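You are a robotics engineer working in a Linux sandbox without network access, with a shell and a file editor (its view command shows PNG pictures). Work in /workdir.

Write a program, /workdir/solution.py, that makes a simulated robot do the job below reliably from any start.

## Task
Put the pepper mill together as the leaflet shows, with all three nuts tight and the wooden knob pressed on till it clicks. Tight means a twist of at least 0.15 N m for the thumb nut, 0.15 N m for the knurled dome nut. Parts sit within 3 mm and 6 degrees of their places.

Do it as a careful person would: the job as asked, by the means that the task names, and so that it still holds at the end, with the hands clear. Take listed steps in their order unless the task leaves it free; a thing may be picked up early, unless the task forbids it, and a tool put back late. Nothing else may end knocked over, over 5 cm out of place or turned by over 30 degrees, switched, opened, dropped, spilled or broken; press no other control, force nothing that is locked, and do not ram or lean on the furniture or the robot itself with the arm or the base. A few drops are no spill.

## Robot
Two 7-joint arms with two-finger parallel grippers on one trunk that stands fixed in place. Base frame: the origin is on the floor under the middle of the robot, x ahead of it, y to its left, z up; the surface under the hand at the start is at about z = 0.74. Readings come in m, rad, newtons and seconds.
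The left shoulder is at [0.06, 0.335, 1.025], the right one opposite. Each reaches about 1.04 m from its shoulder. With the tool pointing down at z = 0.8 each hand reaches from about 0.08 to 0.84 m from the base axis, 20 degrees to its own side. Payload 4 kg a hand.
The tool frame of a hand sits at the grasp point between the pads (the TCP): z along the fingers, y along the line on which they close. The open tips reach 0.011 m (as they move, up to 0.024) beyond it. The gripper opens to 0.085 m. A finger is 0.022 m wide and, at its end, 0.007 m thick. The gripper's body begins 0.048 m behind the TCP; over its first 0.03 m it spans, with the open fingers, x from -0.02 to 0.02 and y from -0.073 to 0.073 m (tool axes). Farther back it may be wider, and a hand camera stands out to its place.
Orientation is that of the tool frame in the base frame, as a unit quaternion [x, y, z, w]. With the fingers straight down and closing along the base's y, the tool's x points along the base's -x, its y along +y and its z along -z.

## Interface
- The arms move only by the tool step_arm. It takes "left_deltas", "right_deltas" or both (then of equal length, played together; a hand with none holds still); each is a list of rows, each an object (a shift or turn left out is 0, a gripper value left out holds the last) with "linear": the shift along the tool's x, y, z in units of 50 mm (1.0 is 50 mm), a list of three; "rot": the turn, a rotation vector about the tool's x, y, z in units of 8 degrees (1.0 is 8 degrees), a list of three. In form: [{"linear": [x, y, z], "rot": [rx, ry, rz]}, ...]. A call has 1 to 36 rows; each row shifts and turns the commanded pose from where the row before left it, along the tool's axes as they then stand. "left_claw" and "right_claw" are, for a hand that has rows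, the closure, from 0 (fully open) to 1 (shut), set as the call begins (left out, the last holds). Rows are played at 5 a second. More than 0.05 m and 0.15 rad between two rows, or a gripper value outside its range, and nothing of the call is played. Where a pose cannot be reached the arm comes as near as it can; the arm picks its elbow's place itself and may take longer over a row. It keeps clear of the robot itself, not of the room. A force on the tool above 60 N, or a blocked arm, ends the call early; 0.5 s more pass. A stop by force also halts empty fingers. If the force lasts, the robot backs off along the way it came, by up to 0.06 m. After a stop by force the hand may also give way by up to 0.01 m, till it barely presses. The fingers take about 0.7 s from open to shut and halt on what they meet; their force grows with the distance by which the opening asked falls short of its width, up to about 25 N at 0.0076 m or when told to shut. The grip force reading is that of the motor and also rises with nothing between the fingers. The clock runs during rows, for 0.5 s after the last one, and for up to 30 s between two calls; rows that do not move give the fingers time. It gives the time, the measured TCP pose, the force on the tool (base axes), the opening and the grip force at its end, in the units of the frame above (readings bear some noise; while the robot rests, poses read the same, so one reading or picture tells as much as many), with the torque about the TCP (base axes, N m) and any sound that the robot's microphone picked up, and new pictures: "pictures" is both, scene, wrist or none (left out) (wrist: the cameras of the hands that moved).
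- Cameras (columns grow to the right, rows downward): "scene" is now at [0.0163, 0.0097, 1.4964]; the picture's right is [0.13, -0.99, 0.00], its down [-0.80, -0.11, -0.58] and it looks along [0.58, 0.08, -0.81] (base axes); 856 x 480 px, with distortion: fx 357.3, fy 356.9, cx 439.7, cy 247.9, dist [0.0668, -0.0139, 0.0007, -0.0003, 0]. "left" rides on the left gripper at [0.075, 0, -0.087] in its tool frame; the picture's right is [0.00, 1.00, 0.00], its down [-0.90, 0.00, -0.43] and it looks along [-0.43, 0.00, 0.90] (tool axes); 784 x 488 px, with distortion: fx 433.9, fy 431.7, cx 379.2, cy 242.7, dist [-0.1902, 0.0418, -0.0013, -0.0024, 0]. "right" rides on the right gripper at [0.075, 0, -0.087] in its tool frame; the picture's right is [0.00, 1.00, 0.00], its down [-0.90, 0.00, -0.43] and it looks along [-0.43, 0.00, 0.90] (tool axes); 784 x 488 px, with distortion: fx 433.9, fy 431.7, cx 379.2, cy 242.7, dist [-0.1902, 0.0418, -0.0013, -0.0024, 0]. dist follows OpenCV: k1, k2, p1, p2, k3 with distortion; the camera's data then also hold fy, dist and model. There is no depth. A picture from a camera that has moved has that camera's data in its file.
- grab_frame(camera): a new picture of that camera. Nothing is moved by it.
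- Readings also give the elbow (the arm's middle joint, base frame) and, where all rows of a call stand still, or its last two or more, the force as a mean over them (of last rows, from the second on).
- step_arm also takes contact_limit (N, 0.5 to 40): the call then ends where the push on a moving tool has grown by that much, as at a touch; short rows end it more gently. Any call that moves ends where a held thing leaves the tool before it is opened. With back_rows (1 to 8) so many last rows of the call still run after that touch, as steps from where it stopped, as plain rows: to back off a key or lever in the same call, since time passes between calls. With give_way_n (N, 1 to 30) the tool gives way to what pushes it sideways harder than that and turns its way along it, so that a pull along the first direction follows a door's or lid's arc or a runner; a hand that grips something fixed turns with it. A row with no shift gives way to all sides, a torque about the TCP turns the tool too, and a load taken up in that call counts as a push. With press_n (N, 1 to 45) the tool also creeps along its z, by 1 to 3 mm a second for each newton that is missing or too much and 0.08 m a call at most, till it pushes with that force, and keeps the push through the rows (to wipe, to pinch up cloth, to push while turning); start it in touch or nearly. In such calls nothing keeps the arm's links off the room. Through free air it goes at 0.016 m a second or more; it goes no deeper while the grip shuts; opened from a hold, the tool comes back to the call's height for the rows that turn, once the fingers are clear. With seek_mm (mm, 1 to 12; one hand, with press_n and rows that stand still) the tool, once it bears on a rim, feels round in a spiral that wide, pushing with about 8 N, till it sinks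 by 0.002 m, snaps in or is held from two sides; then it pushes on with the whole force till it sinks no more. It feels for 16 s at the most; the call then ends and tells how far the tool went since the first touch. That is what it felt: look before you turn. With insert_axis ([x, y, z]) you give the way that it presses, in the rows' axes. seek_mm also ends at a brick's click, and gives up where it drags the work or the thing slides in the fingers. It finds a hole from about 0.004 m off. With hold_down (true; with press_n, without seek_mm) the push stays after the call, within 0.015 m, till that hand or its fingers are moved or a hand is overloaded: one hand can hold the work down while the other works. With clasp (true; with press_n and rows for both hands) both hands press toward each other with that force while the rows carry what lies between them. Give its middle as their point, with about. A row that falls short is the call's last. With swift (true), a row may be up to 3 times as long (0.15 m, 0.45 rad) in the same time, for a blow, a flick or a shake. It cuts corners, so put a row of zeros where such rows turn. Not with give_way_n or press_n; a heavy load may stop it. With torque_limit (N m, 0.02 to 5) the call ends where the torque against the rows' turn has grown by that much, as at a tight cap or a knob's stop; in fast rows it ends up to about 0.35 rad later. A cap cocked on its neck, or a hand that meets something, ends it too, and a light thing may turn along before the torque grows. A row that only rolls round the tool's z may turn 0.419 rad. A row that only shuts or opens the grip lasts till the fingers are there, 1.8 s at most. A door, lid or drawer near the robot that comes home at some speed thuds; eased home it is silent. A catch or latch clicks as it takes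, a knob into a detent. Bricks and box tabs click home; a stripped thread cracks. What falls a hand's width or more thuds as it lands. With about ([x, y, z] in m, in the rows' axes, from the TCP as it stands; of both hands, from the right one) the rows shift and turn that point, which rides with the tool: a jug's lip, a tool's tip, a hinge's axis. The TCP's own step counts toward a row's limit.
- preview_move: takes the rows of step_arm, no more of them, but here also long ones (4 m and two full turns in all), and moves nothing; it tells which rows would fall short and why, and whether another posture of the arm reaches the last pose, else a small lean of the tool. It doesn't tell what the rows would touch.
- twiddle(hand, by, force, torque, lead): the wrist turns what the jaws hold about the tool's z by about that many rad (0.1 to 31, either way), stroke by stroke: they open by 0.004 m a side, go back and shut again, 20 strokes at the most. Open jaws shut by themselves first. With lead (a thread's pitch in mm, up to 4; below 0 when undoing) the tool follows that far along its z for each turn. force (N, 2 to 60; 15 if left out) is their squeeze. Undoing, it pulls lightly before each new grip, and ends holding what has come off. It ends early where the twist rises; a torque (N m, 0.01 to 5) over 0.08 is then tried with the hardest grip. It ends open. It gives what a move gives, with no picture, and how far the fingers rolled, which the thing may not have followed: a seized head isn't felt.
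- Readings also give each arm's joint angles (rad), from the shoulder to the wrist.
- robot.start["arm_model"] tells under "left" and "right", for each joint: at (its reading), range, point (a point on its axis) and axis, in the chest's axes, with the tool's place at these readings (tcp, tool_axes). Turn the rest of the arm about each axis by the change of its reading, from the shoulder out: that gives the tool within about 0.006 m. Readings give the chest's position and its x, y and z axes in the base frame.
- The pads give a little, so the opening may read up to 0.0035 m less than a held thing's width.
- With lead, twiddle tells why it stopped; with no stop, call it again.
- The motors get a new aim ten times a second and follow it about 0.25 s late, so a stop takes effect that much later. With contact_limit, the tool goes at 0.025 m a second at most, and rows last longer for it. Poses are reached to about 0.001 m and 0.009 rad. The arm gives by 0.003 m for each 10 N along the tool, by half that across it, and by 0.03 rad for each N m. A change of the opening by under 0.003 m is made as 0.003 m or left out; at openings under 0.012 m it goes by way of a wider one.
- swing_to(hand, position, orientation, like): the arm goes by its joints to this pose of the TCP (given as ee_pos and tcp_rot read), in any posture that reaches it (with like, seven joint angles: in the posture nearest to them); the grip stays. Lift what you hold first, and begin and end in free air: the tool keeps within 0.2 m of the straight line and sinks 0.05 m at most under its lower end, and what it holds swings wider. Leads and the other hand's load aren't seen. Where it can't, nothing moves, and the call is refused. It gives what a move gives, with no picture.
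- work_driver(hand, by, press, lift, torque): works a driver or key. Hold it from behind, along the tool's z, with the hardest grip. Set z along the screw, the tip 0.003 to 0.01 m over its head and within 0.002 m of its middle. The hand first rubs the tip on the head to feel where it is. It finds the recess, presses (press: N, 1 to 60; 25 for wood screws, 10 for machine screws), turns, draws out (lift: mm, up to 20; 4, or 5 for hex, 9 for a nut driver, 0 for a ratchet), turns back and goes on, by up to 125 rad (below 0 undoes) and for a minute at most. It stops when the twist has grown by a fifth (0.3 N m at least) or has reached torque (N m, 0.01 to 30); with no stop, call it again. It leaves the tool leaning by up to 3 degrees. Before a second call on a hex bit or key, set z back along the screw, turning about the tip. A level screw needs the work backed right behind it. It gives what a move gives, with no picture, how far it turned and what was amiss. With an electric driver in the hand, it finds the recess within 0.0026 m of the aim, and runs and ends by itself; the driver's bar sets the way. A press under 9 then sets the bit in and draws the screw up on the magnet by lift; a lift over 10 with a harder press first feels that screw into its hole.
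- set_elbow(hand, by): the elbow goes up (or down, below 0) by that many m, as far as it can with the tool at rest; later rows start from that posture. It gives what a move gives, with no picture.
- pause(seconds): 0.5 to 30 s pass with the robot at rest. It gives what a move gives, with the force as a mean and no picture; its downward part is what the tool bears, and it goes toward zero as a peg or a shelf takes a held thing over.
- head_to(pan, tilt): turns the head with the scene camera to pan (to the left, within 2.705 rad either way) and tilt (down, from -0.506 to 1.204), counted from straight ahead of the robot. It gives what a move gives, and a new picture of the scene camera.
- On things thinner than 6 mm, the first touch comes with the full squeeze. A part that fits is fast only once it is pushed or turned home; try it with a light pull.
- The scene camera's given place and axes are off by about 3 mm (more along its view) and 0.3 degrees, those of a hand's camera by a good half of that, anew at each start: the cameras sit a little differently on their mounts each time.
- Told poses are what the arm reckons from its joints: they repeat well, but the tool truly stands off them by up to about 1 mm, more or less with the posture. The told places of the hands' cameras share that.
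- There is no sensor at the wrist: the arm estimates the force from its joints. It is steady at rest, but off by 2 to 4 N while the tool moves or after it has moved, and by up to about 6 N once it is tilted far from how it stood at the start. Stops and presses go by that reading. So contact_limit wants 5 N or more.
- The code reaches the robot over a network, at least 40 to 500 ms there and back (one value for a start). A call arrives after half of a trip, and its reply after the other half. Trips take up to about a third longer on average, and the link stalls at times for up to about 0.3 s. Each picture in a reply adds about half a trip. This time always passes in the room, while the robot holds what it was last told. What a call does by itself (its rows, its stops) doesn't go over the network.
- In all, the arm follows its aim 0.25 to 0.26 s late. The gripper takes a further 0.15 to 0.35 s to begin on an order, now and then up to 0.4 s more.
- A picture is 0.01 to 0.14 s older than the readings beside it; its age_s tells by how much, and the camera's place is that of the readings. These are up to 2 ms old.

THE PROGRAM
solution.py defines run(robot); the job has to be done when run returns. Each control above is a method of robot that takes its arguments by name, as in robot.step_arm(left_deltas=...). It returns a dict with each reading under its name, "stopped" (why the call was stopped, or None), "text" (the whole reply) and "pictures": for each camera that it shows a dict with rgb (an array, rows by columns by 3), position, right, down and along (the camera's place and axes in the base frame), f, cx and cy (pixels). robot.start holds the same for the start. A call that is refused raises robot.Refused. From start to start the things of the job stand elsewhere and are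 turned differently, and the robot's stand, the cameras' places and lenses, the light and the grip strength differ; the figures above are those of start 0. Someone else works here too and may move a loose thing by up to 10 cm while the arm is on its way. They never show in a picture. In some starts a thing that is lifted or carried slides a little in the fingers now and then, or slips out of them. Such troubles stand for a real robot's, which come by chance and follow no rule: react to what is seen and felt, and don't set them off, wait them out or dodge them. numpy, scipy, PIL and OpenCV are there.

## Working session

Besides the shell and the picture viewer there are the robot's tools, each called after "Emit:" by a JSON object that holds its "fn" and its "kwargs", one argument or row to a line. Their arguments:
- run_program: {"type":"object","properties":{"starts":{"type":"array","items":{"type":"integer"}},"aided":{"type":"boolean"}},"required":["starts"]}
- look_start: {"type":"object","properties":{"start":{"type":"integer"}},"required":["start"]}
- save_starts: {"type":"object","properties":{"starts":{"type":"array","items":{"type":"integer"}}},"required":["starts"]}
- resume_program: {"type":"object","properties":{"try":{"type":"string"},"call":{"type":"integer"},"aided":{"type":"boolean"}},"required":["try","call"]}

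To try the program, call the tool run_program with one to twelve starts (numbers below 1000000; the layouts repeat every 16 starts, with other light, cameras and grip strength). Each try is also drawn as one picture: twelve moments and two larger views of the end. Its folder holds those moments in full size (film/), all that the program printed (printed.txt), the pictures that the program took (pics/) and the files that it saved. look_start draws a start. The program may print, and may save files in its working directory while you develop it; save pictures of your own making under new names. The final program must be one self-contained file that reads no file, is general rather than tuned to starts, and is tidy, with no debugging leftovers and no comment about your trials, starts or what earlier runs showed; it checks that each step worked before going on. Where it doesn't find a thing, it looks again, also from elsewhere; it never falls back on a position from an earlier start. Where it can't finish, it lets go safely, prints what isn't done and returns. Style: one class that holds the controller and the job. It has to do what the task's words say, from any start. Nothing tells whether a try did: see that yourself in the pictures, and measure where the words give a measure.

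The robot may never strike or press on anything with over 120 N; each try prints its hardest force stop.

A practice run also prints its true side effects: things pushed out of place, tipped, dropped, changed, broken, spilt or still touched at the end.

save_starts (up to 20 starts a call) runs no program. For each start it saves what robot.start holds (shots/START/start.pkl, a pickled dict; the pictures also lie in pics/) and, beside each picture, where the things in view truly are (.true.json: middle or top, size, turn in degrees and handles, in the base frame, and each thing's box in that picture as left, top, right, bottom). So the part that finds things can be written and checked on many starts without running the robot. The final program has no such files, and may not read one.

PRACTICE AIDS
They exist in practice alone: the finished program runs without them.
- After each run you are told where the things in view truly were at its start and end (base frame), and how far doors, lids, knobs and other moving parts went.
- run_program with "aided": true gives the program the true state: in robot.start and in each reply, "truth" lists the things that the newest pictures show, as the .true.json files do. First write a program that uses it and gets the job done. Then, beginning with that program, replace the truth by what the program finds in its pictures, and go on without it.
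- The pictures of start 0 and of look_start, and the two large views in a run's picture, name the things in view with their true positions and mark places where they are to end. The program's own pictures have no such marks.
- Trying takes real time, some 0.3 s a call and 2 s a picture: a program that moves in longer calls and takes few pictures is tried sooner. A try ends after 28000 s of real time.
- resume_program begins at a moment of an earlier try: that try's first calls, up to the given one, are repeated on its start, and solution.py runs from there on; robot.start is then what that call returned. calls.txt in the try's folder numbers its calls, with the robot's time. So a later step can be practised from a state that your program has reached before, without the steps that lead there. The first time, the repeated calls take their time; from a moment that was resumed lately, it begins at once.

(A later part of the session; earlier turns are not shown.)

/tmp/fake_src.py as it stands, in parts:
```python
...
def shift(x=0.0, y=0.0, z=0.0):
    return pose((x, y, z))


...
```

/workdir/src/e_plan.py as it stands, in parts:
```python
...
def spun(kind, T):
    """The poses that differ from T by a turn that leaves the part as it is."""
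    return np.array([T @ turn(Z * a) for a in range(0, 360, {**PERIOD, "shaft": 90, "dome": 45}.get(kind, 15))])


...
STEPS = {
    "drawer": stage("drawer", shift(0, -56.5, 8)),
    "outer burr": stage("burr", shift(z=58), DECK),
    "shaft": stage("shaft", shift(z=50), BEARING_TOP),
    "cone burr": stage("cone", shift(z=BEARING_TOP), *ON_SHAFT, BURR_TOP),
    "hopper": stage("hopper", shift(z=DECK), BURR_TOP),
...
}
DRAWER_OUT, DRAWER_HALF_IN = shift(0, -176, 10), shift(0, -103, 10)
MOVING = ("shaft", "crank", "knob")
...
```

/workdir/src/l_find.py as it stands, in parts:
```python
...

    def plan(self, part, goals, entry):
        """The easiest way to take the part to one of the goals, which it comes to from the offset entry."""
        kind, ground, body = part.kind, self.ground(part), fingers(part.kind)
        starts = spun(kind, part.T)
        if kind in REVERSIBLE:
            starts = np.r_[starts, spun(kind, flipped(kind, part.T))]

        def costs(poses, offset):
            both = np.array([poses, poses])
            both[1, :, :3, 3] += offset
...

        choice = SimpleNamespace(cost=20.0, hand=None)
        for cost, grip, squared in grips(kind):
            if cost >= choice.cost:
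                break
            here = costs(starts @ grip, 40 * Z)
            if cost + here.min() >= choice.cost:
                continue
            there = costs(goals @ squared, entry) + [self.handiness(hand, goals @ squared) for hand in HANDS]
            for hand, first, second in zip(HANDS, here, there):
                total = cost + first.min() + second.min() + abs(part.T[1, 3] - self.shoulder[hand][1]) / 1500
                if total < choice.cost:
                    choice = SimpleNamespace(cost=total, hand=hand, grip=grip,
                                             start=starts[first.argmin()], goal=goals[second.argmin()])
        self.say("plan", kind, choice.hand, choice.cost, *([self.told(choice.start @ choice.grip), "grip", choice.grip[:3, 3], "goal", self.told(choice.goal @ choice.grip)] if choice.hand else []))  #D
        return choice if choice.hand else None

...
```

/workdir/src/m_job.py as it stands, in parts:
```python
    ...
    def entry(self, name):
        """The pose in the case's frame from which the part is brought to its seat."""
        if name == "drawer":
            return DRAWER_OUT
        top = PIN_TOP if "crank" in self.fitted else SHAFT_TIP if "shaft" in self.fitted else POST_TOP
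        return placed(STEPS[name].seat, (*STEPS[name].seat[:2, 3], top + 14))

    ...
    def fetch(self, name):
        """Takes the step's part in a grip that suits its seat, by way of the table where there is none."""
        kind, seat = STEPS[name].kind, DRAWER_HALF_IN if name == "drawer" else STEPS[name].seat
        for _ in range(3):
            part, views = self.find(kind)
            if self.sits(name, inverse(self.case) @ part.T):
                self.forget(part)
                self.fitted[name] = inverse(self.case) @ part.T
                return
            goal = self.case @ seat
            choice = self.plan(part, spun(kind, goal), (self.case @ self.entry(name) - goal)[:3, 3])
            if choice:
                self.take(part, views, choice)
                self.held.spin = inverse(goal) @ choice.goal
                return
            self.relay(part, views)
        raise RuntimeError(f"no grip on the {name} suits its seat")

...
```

```bash
cd /workdir && cat > dev/sub.py <<'EOF'
def sub(f, a, b):
    f='/workdir/src/'+f if '/' not in f else f
    s = open(f).read(); assert s.count(a) == 1, (f, a, s.count(a)); open(f, 'w').write(s.replace(a, b))
EOF
cat > /tmp/e.py <<'EOF'
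from sub import sub
sub('e_plan.py','shift(0, -103, 10)','shift(0, -108, 10)')
sub('m_job.py','''        kind, seat = STEPS[name].kind, DRAWER_HALF_IN if name == "drawer" else STEPS[name].seat
''','''        kind = STEPS[name].kind
        ends = (DRAWER_OUT, DRAWER_HALF_IN) if name == "drawer" else (STEPS[name].seat, self.entry(name))
''')
sub('m_job.py','''            goal = self.case @ seat
            choice = self.plan(part, spun(kind, goal), (self.case @ self.entry(name) - goal)[:3, 3])
''','''            goal, other_end = self.case @ ends
            choice = self.plan(part, spun(kind, goal), (other_end - goal)[:3, 3])
''')
sub('l_find.py','''    def plan(self, part, goals, entry):
        """The easiest way to take the part to one of the goals, which it comes to from the offset entry."""''','''    def plan(self, part, goals, stroke):
        """The easiest way to take the part to one of the goals and to move it by the stroke from there."""''')
sub('l_find.py','costs(goals @ squared, entry)','costs(goals @ squared, stroke)')
EOF
dev/py /tmp/e.py; export OMP_NUM_THREADS=1 OPENBLAS_NUM_THREADS=1; time dev/py fake.py blind 0 2>&1 | grep -v "ledge\|CHECKP\|  grip" | cut -c1-220
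```

```text
=== layout 0
   # plan drawer left 0.29 [523.7 400.8 789.6] lean 0 yaw -165 grip [24.   3.2 41.6] goal [383.3  44.5 791.6] lean 0 yaw 98
   # gripped drawer 6.80 [-24.    3.2  41.6] [-24.    3.2  41.6]
   # watch right [330   0  62] 4.26
   # watch right [280   0  62] 0.80
   # plan burr left 0.41 [482.  286.  788.6] lean 0 yaw 110 grip [ 0.   0.  40.6] goal [551.   92.3 838.6] lean 0 yaw -82
   # gripped burr 39.80 [-0.  -0.  40.6] [ 0.   0.  40.6]
   # watch right [240 -15  72] 4.26
   # plan shaft left 0.06 [648.  279.  834.6] lean 0 yaw -99 grip [ 0.   0.  86.6] goal [551.   92.3 876.6] lean 0 yaw -82
   # gripped shaft 9.90 [ 0.  -0.  86.6] [ 0.   0.  86.6]
   # watch right [240   0  62] 5.00
   # plan cone left 1.29 [702.  460.  803.5] lean 0 yaw -168 grip [ 0.   0.  55.5] goal [551.   92.3 859.5] lean 0 yaw -82
   # gripped cone 17.60 [ 0.   0.  55.5] [ 0.   0.  55.5]
   # watch right [240   0  72] 2.85
   # plan hopper left 1.65 [634.6 338.6 799.7] lean 21 yaw 156 grip [  0.  -45.3  51.7] goal [586.8 120.2 866.3] lean 21 yaw -52
   # gripped hopper 4.60 [  0.  -24.4  64.3] [ -0.  -24.4  64.3]
   # watch right [240   0  62] 5.00
   # plan bridge right 1.12 [ 687.  -198.   778.2] lean 0 yaw -90 grip [ 0.   0.  22.2] goal [551.   92.3 877. ] lean 0 yaw 98
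   # gripped bridge 23.90 [ 0.  -0.  22.2] [ 0.   0.  22.2]
   # watch left [240 -15  72] 4.73
   # plan nut right 1.36 [644.6 -87.5 776.1] lean 15 yaw 76 grip [-1.6  0.  28.1] goal [544.3 140.3 890.9] lean 15 yaw 98
   # gripped nut 24.20 [ 5.8 -0.  27.6] [ 5.8  0.  27.6]
   # watch left [240   0  72] 1.58
   # watch right [280   0  62] 5.33
      twiddle off [ 0.   0.  27.7]
      twiddle off [ 0.   0.  27.7]
      twiddle off [ 0.   0.  27.7]
      twiddle off [ 0.   0.  27.7]
   # plan nut right 0.65 [ 587.  -144.   774.2] lean 0 yaw 130 grip [ 0.   0.  26.2] goal [558.   42.8 889. ] lean 0 yaw 98
   # gripped nut 24.20 [ 0.   0.  26.2] [ 0.   0.  26.2]
   # watch left [240 -15  72] 1.86
   # watch right [280 -15  62] 5.41
      twiddle off [ 0.  -0.  27.7]
      twiddle off [ 0.   0.  27.7]
      twiddle off [ 0.  -0.  27.7]
      twiddle off [ 0.  -0.  27.7]
   # plan bush right 1.93 [542.  -25.7 769.6] lean 15 yaw 118 grip [-6.4  0.  29.6] goal [551.9  86.  884.4] lean 15 yaw 98
   # gripped bush 22.80 [ 1.5  0.  30.3] [ 1.5  0.  30.3]
   # watch left [240   0  72] 1.32
   # plan collar right 1.32 [ 575.  -200.   773.9] lean 0 yaw 180 grip [ 0.   0.  25.9] goal [551.   92.3 897.5] lean 0 yaw 98
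   # gripped collar 33.80 [-0.  -0.  25.9] [ 0.   0.  25.9]
   # watch left [240   0  72] 3.38
   # plan crank right 1.61 [ 635.  -158.5  782.8] lean 0 yaw 90 grip [ 4.   0.  26.8] goal [551.6  88.3 906.4] lean 0 yaw 98
   # gripped crank 22.00 [-4.   0.  26.8] [-4.   0.  26.8]
   # watch left [240 -15  72] 2.59
   # plan dome left 0.79 [410.  -46.  766.2] lean 0 yaw -0 grip [ 0.   0.  26.2] goal [551.   92.3 913.8] lean 0 yaw -82
   # gripped dome 24.60 [ 0.   0.  26.2] [ 0.   0.  26.2]
   # watch right [240   0  72] 2.38
   # pin 6.00 [-0.  0.  0.]
      twiddle off [ 0.  -0.  27.7]
      twiddle off [ 0.  -0.  27.7]
      twiddle off [ 0.  -0.  27.7]
      twiddle off [ 0.  -0.  27.7]
   # plan knob left 0.81 [690.4  57.1 780.9] lean 15 yaw -153 grip [ 6.3  0.  40.9] goal [561.1   8.8 928.5] lean 15 yaw -97
   # gripped knob 30.00 [-4.5  0.  41.2] [-4.5  0.  41.2]
   # watch right [240 -75  72] 2.82
   # press 12 [ 84.1  -1.6 192.9] None
   # press 20 [ 84.1  -1.6 188.5] click
wall 27 cpu 28 calls 320 done 13
sim time 1330
case [0. 0. 0.] | drawer [ -0.  -56.5  10. ] | burr [ 0.  0. 58.] | shaft [ 0.  0. 50.] | cone [ 0. -0. 64.] | hopper [-0.   0.  74.6] | bridge [ -0.    0.  114.8] | bush [  0.    0.  114.8] | collar [  0.    0.  131.6] 
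real	0m28.231s
user	0m27.157s
sys	0m0.987s
```

```bash
cd /workdir && ls -la . src dev && wc -l src/* && cat src/a_geometry.py src/b_parts.py
```

```text
.:
total 136
drwxr-xr-x  8 agent agent   4096 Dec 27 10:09 .
drwxr-xr-x 22 root  root    4096 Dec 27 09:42 ..
drwxr-xr-x  2 agent agent   4096 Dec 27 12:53 dev
drwxr-xr-x  2 agent agent   4096 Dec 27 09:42 pics
drwxr-xr-x 24 agent agent   4096 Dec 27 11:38 runs
drwxr-xr-x 18 agent agent   4096 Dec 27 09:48 shots
-rw-r--r--  1 agent agent 103448 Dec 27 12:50 solution.py
drwxr-xr-x  2 agent agent   4096 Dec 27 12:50 src
drwxr-xr-x  3 agent agent   4096 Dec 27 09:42 start0

dev:
total 128
drwxr-xr-x 2 agent agent  4096 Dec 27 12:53 .
drwxr-xr-x 8 agent agent  4096 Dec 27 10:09 ..
-rw-r--r-- 1 agent agent  2590 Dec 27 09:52 base.py
-rwxr-xr-x 1 agent agent   584 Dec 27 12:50 build.sh
-rw-r--r-- 1 agent agent  2529 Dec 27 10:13 collect.py
-rw-r--r-- 1 agent agent  1221 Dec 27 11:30 crops.py
-rw-r--r-- 1 agent agent 11999 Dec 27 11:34 explore.py
-rw-r--r-- 1 agent agent 12351 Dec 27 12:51 fake.py
-rw-r--r-- 1 agent agent   602 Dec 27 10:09 fit0.py
-rw-r--r-- 1 agent agent   514 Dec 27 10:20 fit1.py
-rw-r--r-- 1 agent agent   445 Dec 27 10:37 gv.py
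-rw-r--r-- 1 agent agent  3718 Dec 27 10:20 lib.py
-rw-r--r-- 1 agent agent  2099 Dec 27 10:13 meas.py
-rw-r--r-- 1 agent agent   642 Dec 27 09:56 mont.py
-rw-r--r-- 1 agent agent   523 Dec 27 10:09 pad0.py
-rw-r--r-- 1 agent agent  1386 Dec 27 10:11 pad1.py
-rwxr-xr-x 1 agent agent    83 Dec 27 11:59 py
-rw-r--r-- 1 agent agent  2206 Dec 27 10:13 rec.py
-rw-r--r-- 1 agent agent  1258 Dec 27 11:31 sets.py
-rw-r--r-- 1 agent agent   169 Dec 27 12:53 sub.py
-rw-r--r-- 1 agent agent  1655 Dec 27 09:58 t1.py
-rw-r--r-- 1 agent agent   360 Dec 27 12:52 t2.py
-rw-r--r-- 1 agent agent  2335 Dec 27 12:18 t_search.py
-rw-r--r-- 1 agent agent  1973 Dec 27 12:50 trace.py
-rw-r--r-- 1 agent agent   698 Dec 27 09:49 truth.py
-rw-r--r-- 1 agent agent  4784 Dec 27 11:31 tune.py

src:
total 120
drwxr-xr-x 2 agent agent  4096 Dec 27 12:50 .
drwxr-xr-x 8 agent agent  4096 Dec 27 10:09 ..
-rw-r--r-- 1 agent agent  9026 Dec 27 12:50 a_geometry.py
-rw-r--r-- 1 agent agent 10629 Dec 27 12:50 b_parts.py
-rw-r--r-- 1 agent agent 10883 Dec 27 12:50 c_vision.py
-rw-r--r-- 1 agent agent 14896 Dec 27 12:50 d_search.py
-rw-r--r-- 1 agent agent  7890 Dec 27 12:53 e_plan.py
-rw-r--r-- 1 agent agent 11212 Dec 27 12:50 k_control.py
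-rw-r--r-- 1 agent agent 14871 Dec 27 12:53 l_find.py
-rw-r--r-- 1 agent agent 19888 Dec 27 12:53 m_job.py
-rw-r--r-- 1 agent agent    47 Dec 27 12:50 z_run.py
  258 src/a_geometry.py
  208 src/b_parts.py
  209 src/c_vision.py
  294 src/d_search.py
  172 src/e_plan.py
  215 src/k_control.py
  274 src/l_find.py
  402 src/m_job.py
    2 src/z_run.py
 2034 total
"""Assembles the pepper mill with two arms, guided by the hand cameras and by touch.

Lengths are in mm and angles in degrees; a pose is a 4x4 matrix in the base frame.
"""
from functools import lru_cache
from itertools import product
from types import SimpleNamespace

import cv2
import numpy as np
from scipy.spatial import cKDTree
from scipy.spatial.transform import Rotation

X, Y, Z = np.eye(3)


# ---------------------------------------------------------------- poses

def unit(v):
    v = np.asarray(v, float)
    return v / np.maximum(np.linalg.norm(v, axis=-1, keepdims=True), 1e-12)


def norm(v):
    return float(np.linalg.norm(v))


def pose(position=(0, 0, 0), rotation=None):
    T = np.eye(4)
    T[:3, 3] = position
    if rotation is not None:
        T[:3, :3] = rotation
    return T


def shift(x=0.0, y=0.0, z=0.0):
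    return pose((x, y, z))


def turn(vector):
    """The pose that turns by a rotation vector."""
    return pose(rotation=cv2.Rodrigues(np.radians(np.asarray(vector, float)))[0])


def turn_vector(T):
    return np.degrees(Rotation.from_matrix(T[:3, :3]).as_rotvec())


def inverse(T):
    return pose(-T[:3, :3].T @ T[:3, 3], T[:3, :3].T)


def carry(T, points):
    return np.asarray(points, float) @ T[:3, :3].T + T[:3, 3]


def placed(T, position):
    return pose(position, T[:3, :3])


def moved(T, by):
    return placed(T, T[:3, 3] + by)


def angle(a, b):
    return float(np.degrees(np.arccos(np.clip(unit(a) @ unit(b), -1, 1))))


def bearing(v):
    return float(np.degrees(np.arctan2(v[1], v[0])))


def heading(degrees):
    return np.array([np.cos(np.radians(degrees)), np.sin(np.radians(degrees)), 0.0])


def wrapped(degrees, period=360.0):
    return (degrees + period / 2) % period - period / 2


def about(F, T):
    """The motion T, given in the frame F, as a motion in the base frame."""
    return F @ T @ inverse(F)


def levelled(T, z):
    """T set upright at the height z."""
    return shift(*T[:2, 3], z) @ turn(Z * bearing(T[:3, 0]))


def swing(a, b):
    """The shortest turn that takes direction a to direction b."""
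    axis = np.cross(a, b)
    return turn(unit(axis if norm(axis) > 1e-9 else X) * angle(a, b))


def pointing_down(yaw, pitch=0.0):
    """A tool whose camera faces the bearing yaw, its fingers raised that way by pitch."""
    return turn(Z * yaw) @ turn(-Y * pitch) @ np.diag([-1.0, 1.0, -1.0, 1.0])


# ---------------------------------------------------------------- shapes

def shape(edges=(), skin=(), bands=(), hulls=()):
    """Edge samples (place, direction, both faces' normals), skin samples (place, normal)
    and what blocks the sight: bands of revolution and convex hulls."""
    def stack(rows, *size):
        return np.concatenate([np.zeros((0, *size))] + [np.reshape(r, (-1, *size)) for r in rows])
    edges, skin = stack(edges, 4, 3), stack(skin, 2, 3)
    points = np.concatenate([edges[:, 0], skin[:, 0]])
    return SimpleNamespace(edges=edges, skin=skin, bands=stack(bands, 6), hulls=stack(hulls, 6, 4),
                           middle=(points.min(0) + points.max(0)) / 2)


def joined(*shapes):
    return shape(*([getattr(s, key) for s in shapes] for key in ("edges", "skin", "bands", "hulls")))


def posed(s, T):
    """The shape in another frame; one with bands may only be shifted and turned about z."""
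    R, p = T[:3, :3], T[:3, 3]
    edges, skin, hulls = s.edges @ R.T, s.skin @ R.T, s.hulls.copy()
    edges[:, 0] += p
    skin[:, 0] += p
    hulls[..., :3] = s.hulls[..., :3] @ R.T
    hulls[..., 3] += hulls[..., :3] @ p
    bands = s.bands + [0, 0, 0, p[2], 0, p[2]]
    bands[:, :2] = s.bands[:, :2] @ R[:2, :2].T + p[:2]
    return shape([edges], [skin], [bands], [hulls])


def bundle(*columns):
    return np.stack(np.broadcast_arrays(*columns), -2)


def steps(length, pitch):
    count = max(1, int(round(length / pitch)))
    return ((np.arange(count) + 0.5) / count)[:, None]


def spokes(count):
    a = 2 * np.pi * steps(count, 1)[:, 0]
    radial = np.stack([np.cos(a), np.sin(a), 0 * a], -1)
    return radial, np.cross(Z, radial)


def line(a, b, first, second, pitch=2.0):
    a, b = np.array(a, float), np.array(b, float)
    return bundle(a + steps(norm(b - a), pitch) * (b - a), unit(b - a), first, second)


def lathe(section, pitch=1.5):
    """A body of revolution about z from its closed counter-clockwise (r, z) section."""
    ends = np.array(section, float)
    runs = np.roll(ends, -1, 0) - ends
    normals = unit(runs[:, ::-1] * [1, -1])
    edges, skin, bands = [], [], []
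    for i, ((r, z), (dr, dz), (nr, nz)) in enumerate(zip(ends, runs, normals)):
        if r == 0 and dr == 0:
            continue
        bands.append([0, 0, r, z, r + dr, z + (dz or 0.02)])
        if r > 0:
            out, along = spokes(max(12, round(2 * np.pi * r / pitch)))
            before = normals[i - 1]
            edges.append(bundle(r * out + z * Z, along, nr * out + nz * Z, before[0] * out + before[1] * Z))
        out, along = spokes(36)
        for t in steps(np.hypot(dr, dz), pitch)[:, 0]:
            if dz:
                faces = [nr * unit(out + side * np.tan(np.pi / 36) * along) + nz * Z for side in (1, -1)]
                edges.append(bundle((r + t * dr) * out + (z + t * dz) * Z, unit(dr * out + dz * Z), *faces))
            ring, _ = spokes(max(4, round(2 * np.pi * (r + t * dr) / pitch)))
            skin.append(bundle((r + t * dr) * ring + (z + t * dz) * Z, nr * ring + nz * Z))
    return shape(edges, skin, bands)


def rod(radius, z0, z1):
    return lathe([(0, z0), (radius, z0), (radius, z1), (0, z1)])


def tube(inner, outer, z0, z1):
    return lathe([(inner, z0), (outer, z0), (outer, z1), (inner, z1)])


def block(x0, x1, y0, y1, z0, z1, pitch=2.5):
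    """A box that hides things and has a skin, but no edges."""
    low, high = np.array([x0, y0, z0], float), np.array([x1, y1, z1], float)
    skin = []
    for k in range(3):
        for level, sign in ((low[k], -1), (high[k], 1)):
            spans = [[level] if j == k else np.linspace(low[j], high[j], 2 + int((high[j] - low[j]) / pitch))
                     for j in range(3)]
            skin.append(bundle(np.stack(np.meshgrid(*spans), -1).reshape(-1, 3), sign * np.eye(3)[k]))
    planes = np.c_[np.r_[np.eye(3), -np.eye(3)], np.r_[high, -low]]
    return shape(skin=skin, hulls=[planes])


def frame(corners, z0, z1, pitch=2.0):
    """The edges of an upright prism with counter-clockwise corners."""
    corners = np.c_[np.array(corners, float), np.zeros(len(corners))]
    nexts = np.roll(corners, -1, 0)
    out = unit(np.cross(nexts - corners, Z))
    edges = []
    for i, (a, b) in enumerate(zip(corners, nexts)):
        edges += [line(a + z1 * Z, b + z1 * Z, Z, out[i], pitch), line(a + z0 * Z, b + z0 * Z, -Z, out[i], pitch),
                  line(a + z0 * Z, a + z1 * Z, out[i - 1], out[i], pitch)]
    return shape(edges)


def rectangle(x0, x1, y0, y1):
    return [(x0, y0), (x1, y0), (x1, y1), (x0, y1)]


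def box(x0, x1, y0, y1, z0, z1, pitch=2.0):
    return joined(block(x0, x1, y0, y1, z0, z1), frame(rectangle(x0, x1, y0, y1), z0, z1, pitch))


def mark(corners, normal, pitch=2.0):
    """A closed line on a face: the mouth of a hole or the border of a label."""
    corners = np.array(corners, float)
    return shape([line(a, b, normal, unit(normal + 2 * unit(np.cross(normal, b - a))), pitch)
                  for a, b in zip(corners, np.roll(corners, -1, 0))])


def mouths(corners, z0, z1, pitch=1.5):
    """Both ends of a hole through a plate."""
    return joined(*(mark([(x, y, z) for x, y in corners], normal, pitch) for z, normal in ((z0, -Z), (z1, Z))))


def circle(radius, x=0.0):
    count = max(12, round(4 * radius))
    return spokes(count)[0][:, :2] * radius / np.cos(np.pi / count) + (x, 0)


def blocked(s, points, eye):
    """For each point, whether the shape stands between it and the eye."""
    rays = eye - points
    hit = np.zeros(len(points), bool)
    with np.errstate(all="ignore"):
        if len(s.bands):
            cx, cy, r0, z0, r1, z1 = s.bands.T
            slope = (r1 - r0) / (z1 - z0)
            px, py, pz = points[:, :1] - cx, points[:, 1:2] - cy, points[:, 2:]
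            dx, dy, dz = rays[:, :1], rays[:, 1:2], rays[:, 2:]
            r, dr = r0 + slope * (pz - z0), slope * dz
            a, b, c = dx * dx + dy * dy - dr * dr, px * dx + py * dy - r * dr, px * px + py * py - r * r
            root = np.sqrt(b * b - a * c)
            for t in ((-b - root) / a, (-b + root) / a):
                z = pz + t * dz
                hit |= ((t > 0) & (t < 1) & ((z - z0) * (z - z1) <= 0)).any(1)
        if len(s.hulls):
            planes = s.hulls.reshape(-1, 4)
            rate = (rays @ planes[:, :3].T).reshape(-1, len(s.hulls), 6) + 1e-9
            t = (planes[:, 3] - points @ planes[:, :3].T).reshape(rate.shape) / rate
            enter, leave = np.where(rate < 0, t, 0).max(2), np.where(rate > 0, t, 1).min(2)
            hit |= (np.maximum(enter, 0) < np.minimum(leave, 1)).any(1)
    return hit


# ---------------------------------------------------------------- the gripper

def tip_reach(gap):
    """How far the finger tips stand beyond the TCP at this opening."""
    return np.sqrt(57.15 ** 2 - (gap / 2 - 4.9) ** 2) - 32.0


def link(a, b, half_width, half_thickness):
    """A bar between two (y, z) points of the tool frame."""
    run = np.subtract(b, a)
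    bar = block(-half_width, half_width, -half_thickness, norm(run) + half_thickness,
                -half_thickness, half_thickness, 5.0)
    return posed(bar, shift(0, *a) @ turn(X * bearing(run)))


@lru_cache(maxsize=None)
def gripper_at(gap):
    half, tip = gap / 2, tip_reach(gap)
    finger = joined(block(-11, 11, half, half + 7.6, tip - 38, tip),
                    block(-11, 11, half + 7.6, half + 14, tip - 38, tip - 5.5, 4.0),
                    block(-15, 15, half, half + 18, tip - 57, tip - 35, 5.0),
                    block(-14, 14, half + 18, half + 33, tip - 57, tip - 42, 5.0),
                    link((half + 8, tip - 61), (13, -82), 19.5, 7.5),
                    link((half + 26, tip - 50), (62, -68 - gap / 5), 13.5, 7.5))
    return joined(finger, posed(finger, turn(Z * 180)),
                  block(-15, 15, -42, 42, -100, -48, 6.0), block(-39, 39, -39, 39, -330, -100, 12.0),
                  block(-56, -30, -18, 18, -121, -81, 7.0), block(60, 98, -20, 20, -118, -92, 7.0),
                  block(35, 86, -49, 49, -169, -142, 9.0), block(82, 98, -20, 20, -92, -90, 7.0))


def gripper(gap):
    return gripper_at(round(float(gap) * 2) / 2)


def thinned(points, sizes):
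    """One point of each voxel: the one that sticks out most, forward and sideways."""
    order = np.argsort(-points[:, 2] - np.hypot(*points.T[:2]))
    voxels = np.floor(points / np.reshape(sizes, (-1, 1)))[order]
    return points[order[np.unique(voxels, axis=0, return_index=True)[1]]]


@lru_cache(maxsize=None)
def gripper_points(gap):
    """Points of the gripper, each with the headroom that it should keep: the tips need the least."""
    points = gripper(gap).skin[:, 0]
    behind = tip_reach(gap) - points[:, 2]
    points = np.r_[thinned(points[behind < 20], 4), thinned(points[behind >= 20], 9)]
    return np.c_[points, np.minimum(8, 0.6 + 0.2 * (tip_reach(gap) - points[:, 2]))]


def pad_edges(gap):
    """The lines of the finger pads that the hand's own camera sees sharply."""
    half, tip = gap / 2, tip_reach(gap)
    runs = [((11, half + 1.6, tip - 35), (11, half + 1.6, tip - 2), 1.5),
            ((11, half + 6.7, tip - 33), (11, half + 6.7, tip - 2), 1.5),
            ((11, half + 2.5, tip), (11, half + 6, tip), 0.45),
            ((-10.7, half, tip - 35), (-10.7, half, tip - 4), 1.5),
            ((-8, half, tip), (8, half, tip), 1.2)]
    return shape([line(np.multiply(a, (1, side, 1)), np.multiply(b, (1, side, 1)), unit(X - Z), unit(Z - X), pitch)
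                  for a, b, pitch in runs for side in (1, -1)])


# ---------------------------------------------------------------- the arms

HANDS = ("left", "right")
SIDE = {"left": 1, "right": -1}
OTHER = {"left": "right", "right": "left"}
CAMERA, SIGHT, SIGHT_ANGLE = np.array([75.0, 0, -87]), unit([-0.43, 0, 0.903]), 25.5
UPPER_ARM, FOREARM, WRIST_TO_TCP = 421.0, 314.4, 309.5


def posture(hand, shoulder, poses):
    """With the elbow up: the wrist's distance from the shoulder, its bend and its roll (0 to 360)."""
    poses = np.asarray(poses)
    arm = poses[..., :3, 3] - WRIST_TO_TCP * poses[..., :3, 2] - shoulder
    stretch, way = np.linalg.norm(arm, axis=-1, keepdims=True), unit(arm)
    along = np.clip((stretch ** 2 + UPPER_ARM ** 2 - FOREARM ** 2) / (2 * stretch), 0, UPPER_ARM)
    elbow = along * way + np.sqrt(UPPER_ARM ** 2 - along ** 2) * unit(Z - way[..., 2:] * way)
    x, y, z = np.einsum("...i,...ij->j...", unit(arm - elbow), poses[..., :3, :3])
    return stretch[..., 0], np.degrees(np.arccos(np.clip(z, -1, 1))), -SIDE[hand] * np.degrees(np.arctan2(y, -x)) % 360


def eye_pose(target, distance, yaw, tilt):
    """The tool's pose at which its camera looks at the target toward yaw, tilt degrees off straight down."""
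    R = pointing_down(yaw, tilt - SIGHT_ANGLE)
    return placed(R, target - carry(R, CAMERA + distance * SIGHT))


def lean_and_yaw(T):
    """A tool's orientation as a lean (rotation vector) from pointing down at some yaw."""
    lean = swing(-Z, T[:3, 2])
    return turn_vector(lean), bearing(-(inverse(lean) @ T)[:3, 0])


# ---------------------------------------------------------------- the mill's parts

TABLE, BOARD, RIBS = 740.0, 748.0, 756.0
DECK, SHOULDER, POST_TOP, POST_X = 74.6, 114.8, 134.6, 50.0
CRANK_ARM = 78.0


def case_shape():
    """Its x points to the right of someone who faces the drawer's opening."""
    body = [block(-60, -20.5, -60, 60, 6, DECK), block(20.5, 60, -60, 60, 6, DECK),
            block(-20.5, 20.5, -60, -20.5, 6, DECK), block(-20.5, 20.5, 20.5, 60, 6, DECK),
            frame(rectangle(-59.8, 59.8, -59.9, 59.9), 5.5, DECK, 3.0), box(-69.8, 69.8, -59.9, 70, 0, 5.5, 3.0)]
    marks = [mark([(x, y, DECK) for x, y in rectangle(-20.5, 20.5, -20.5, 20.5)], Z),
             mark([(x, -60, z) for x, z in rectangle(-51.6, 51.6, 7.5, 43.6)], -Y, 3.0),
             mark([(x, -60, z) for x, z in rectangle(-25.7, 25.7, 46.5, 61.4)], -Y)]
    post = lathe([(0, DECK), (5.4, DECK), (5.4, SHOULDER), (3, SHOULDER), (3, POST_TOP - 1), (2, POST_TOP),
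                  (0, POST_TOP)])
    return joined(*body, *marks, tube(5.6, 9, 56, 64), *(posed(post, shift(side * POST_X)) for side in (-1, 1)))


def drawer_shape():
    """Its origin is under the middle of its front face, and y points into the case."""
    walls = [block(-49, -45.4, 6, 106, 0, 31), block(45.4, 49, 6, 106, 0, 31), block(-49, 49, 102.3, 106, 0, 31),
             block(-49, 49, 6, 106, 0, 3), box(-50.5, 50.5, 0, 6.4, 0, 34, 3.0), block(-6, 6, -18, -10, 11, 23)]
    rims = [frame(rectangle(-49, 49, 6.4, 106), 0, 30.8, 3.0),
            mark([(x, y, 30.8) for x, y in rectangle(-45.4, 45.4, 5, 102.3)], Z, 3.0)]
    knob = lathe([(0, 0), (3.6, 0), (3.6, 7.5), (7.3, 11.5), (7.3, 17), (6.3, 18), (0, 18)])
    knob = posed(shape([knob.edges]), shift(z=17) @ turn(X * 90))
    return joined(*walls, *rims, knob)


def crank_shape():
    """Its origin is under the square hole."""
    side = [(-11, 7.5), (-9.8, 9.8), (-7, 11), (9, 11), (80, 7.4), (84, 5.4), (86, 2)]
    return joined(frame([(x, -y) for x, y in side] + side[::-1], 0, 7.8), block(-10, 30, -10, 10, 0, 7.8),
                  block(30, 84, -7.2, 7.2, 0, 7.8), mouths(rectangle(-4, 4, -4, 4), 0, 7.8),
                  posed(rod(3, 7.8, 26), shift(CRANK_ARM)))


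def dome_shape():
    lobes = [radius * heading(45 * k + offset)[:2] for k in range(8)
             for radius, offset in ((12.4, -3), (12.4, 3), (11.1, 22.5))]
    core = lathe([(3, 0), (10.9, 0), (10.9, 12), (3, 12)])
    cap = lathe([(0, 12), (10.3, 12), (9.2, 15.2), (6.8, 17.4), (3.6, 18.6), (0, 19)])
    return joined(frame(lobes, 0, 12, 1.8), shape(skin=[core.skin], bands=[core.bands]), cap)


def board_shape():
    corners = [turn(Z * quarter)[:2, :2] @ ((106, 106) + 14 * heading(a)[:2])
               for quarter in (0, 90, 180, 270) for a in (0, 30, 60, 90)]
    return joined(frame(corners, 0, 8, 6.0), block(-119, 119, -119, 119, 0, 8, 4.0))


def leaflet_shape():
    """A sheet that leans back; its origin is the middle of its foot, and y points behind it."""
    sheet = joined(frame(rectangle(-210, 210, 0, 297), -0.5, 0, 5.0), block(-210, 210, 0, 297, -0.5, 0, 4.0))
    return posed(sheet, turn(X * 60))


SHAPES = {
    "board": board_shape(),
    "leaflet": leaflet_shape(),
    "case": case_shape(),
    "drawer": drawer_shape(),
    "burr": joined(box(-19.8, 19.8, -19.8, 19.8, 0, 30), mouths(circle(15.9), 0, 30)),
    "shaft": joined(rod(4.95, 0, 89.4), box(-3.5, 3.5, -3.5, 3.5, 89.4, 97.3, 1.5),
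                    lathe([(0, 97.3), (3, 97.3), (3, 107.7), (2, 108.7), (0, 108.7)])),
    "cone": lathe([(5.4, 0), (13.4, 0), (13.4, 3), (8.8, 20), (8.8, 42), (5.4, 42)]),
    "hopper": lathe([(29.1, 0), (31.5, 0), (31.5, 12.5), (42.4, 40), (40.3, 40), (29.1, 12.5)], 2.5),
    "bridge": joined(box(-63, 63, -11.95, 11.95, 0, 7.8), mouths(circle(8.1), 0, 7.8),
                     *(mouths(circle(3.5, side * POST_X), 0, 7.8) for side in (-1, 1))),
    "nut": lathe([(3.4, 0), (7.2, 0), (7.2, 4), (12.2, 4), (12.2, 13.7), (3.4, 13.7)]),
    "bush": lathe([(5.45, 0), (7.5, 0), (7.5, 8.2), (11.5, 8.2), (11.5, 16.6), (5.45, 16.6)]),
    "collar": tube(5.45, 17, 0, 7.6),
    "crank": crank_shape(),
    "dome": dome_shape(),
    "knob": lathe([(3, 0), (9.2, 0), (9.2, 18), (12.6, 19.6), (14.6, 22.5), (15.1, 26), (14.6, 29.3), (12.2, 32.2),
                   (7, 33.7), (0, 34), (0, 18), (3, 18)]),
    "holder": tube(6.2, 14, 0, 30),
    "peg": rod(4.5, 0, 12),
    "rib": block(-4, 4, -45, 45, 0, 8),
}

# What is fixed on the board that holds the shaft, and on the one that bears the bridge.
HOLDER_PLACE, PEG_PLACE, RIB_PLACES = shift(90, 86, 8), shift(75, -22, 8), (shift(-34, 63, 8), shift(30, 63, 8))

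# Colours as log ratios (red/green, green/blue, brightness) to the table top's, and their spreads.
PAINTS = {
    "wood": ((0.14, 0.0, -0.6), (0.09, 0.14, 0.35)),
    "copper": ((0.5, 0.38, -1.0), (0.16, 0.18, 0.5)),
    "brass": ((0.07, 0.58, -0.25), (0.11, 0.2, 0.55)),
    "black": ((-0.16, -0.26, -1.0), (0.08, 0.11, 0.35)),
    "iron": ((-0.14, -0.23, -0.55), (0.08, 0.11, 0.35)),
    "steel": ((-0.13, -0.22, -0.12), (0.07, 0.11, 0.33)),
    "white": ((-0.16, -0.25, 0.32), (0.05, 0.07, 0.35)),
}
PAINT_OF = {"board": "white", "leaflet": "white", "case": "wood", "drawer": "wood", "knob": "wood",
            "hopper": "copper", "nut": "brass", "bush": "brass", "bridge": "black", "crank": "black",
            "burr": "iron", "cone": "iron", "shaft": "steel", "collar": "steel", "dome": "steel"}

# The turn about its z after which a part that is not round looks the same.
PERIOD = {"board": 90, "leaflet": 360, "case": 360, "drawer": 360, "crank": 360, "bridge": 180, "burr": 90}

# The tilts at which things may come to rest.
TILTS = {"board": (0,), "leaflet": (0,), "case": (0,), "drawer": (0,), "bridge": (0,), "crank": (0,),
         "burr": (0, 90), "shaft": (0, 90), "collar": (0, 20), "hopper": (0, 15, 75, 180)}
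ANY_TILT = (0, 22, 45, 70, 93, 180)

# The things that face the robot: their least yaw, and the span from there.
YAWS = {"case": (-150, 120), "leaflet": (-110, 40)}
FLOORS = {"board": (TABLE,), "leaflet": (TABLE,), "case": (TABLE,),
          "bridge": (TABLE, BOARD, RIBS), "crank": (TABLE, BOARD, RIBS)}
```

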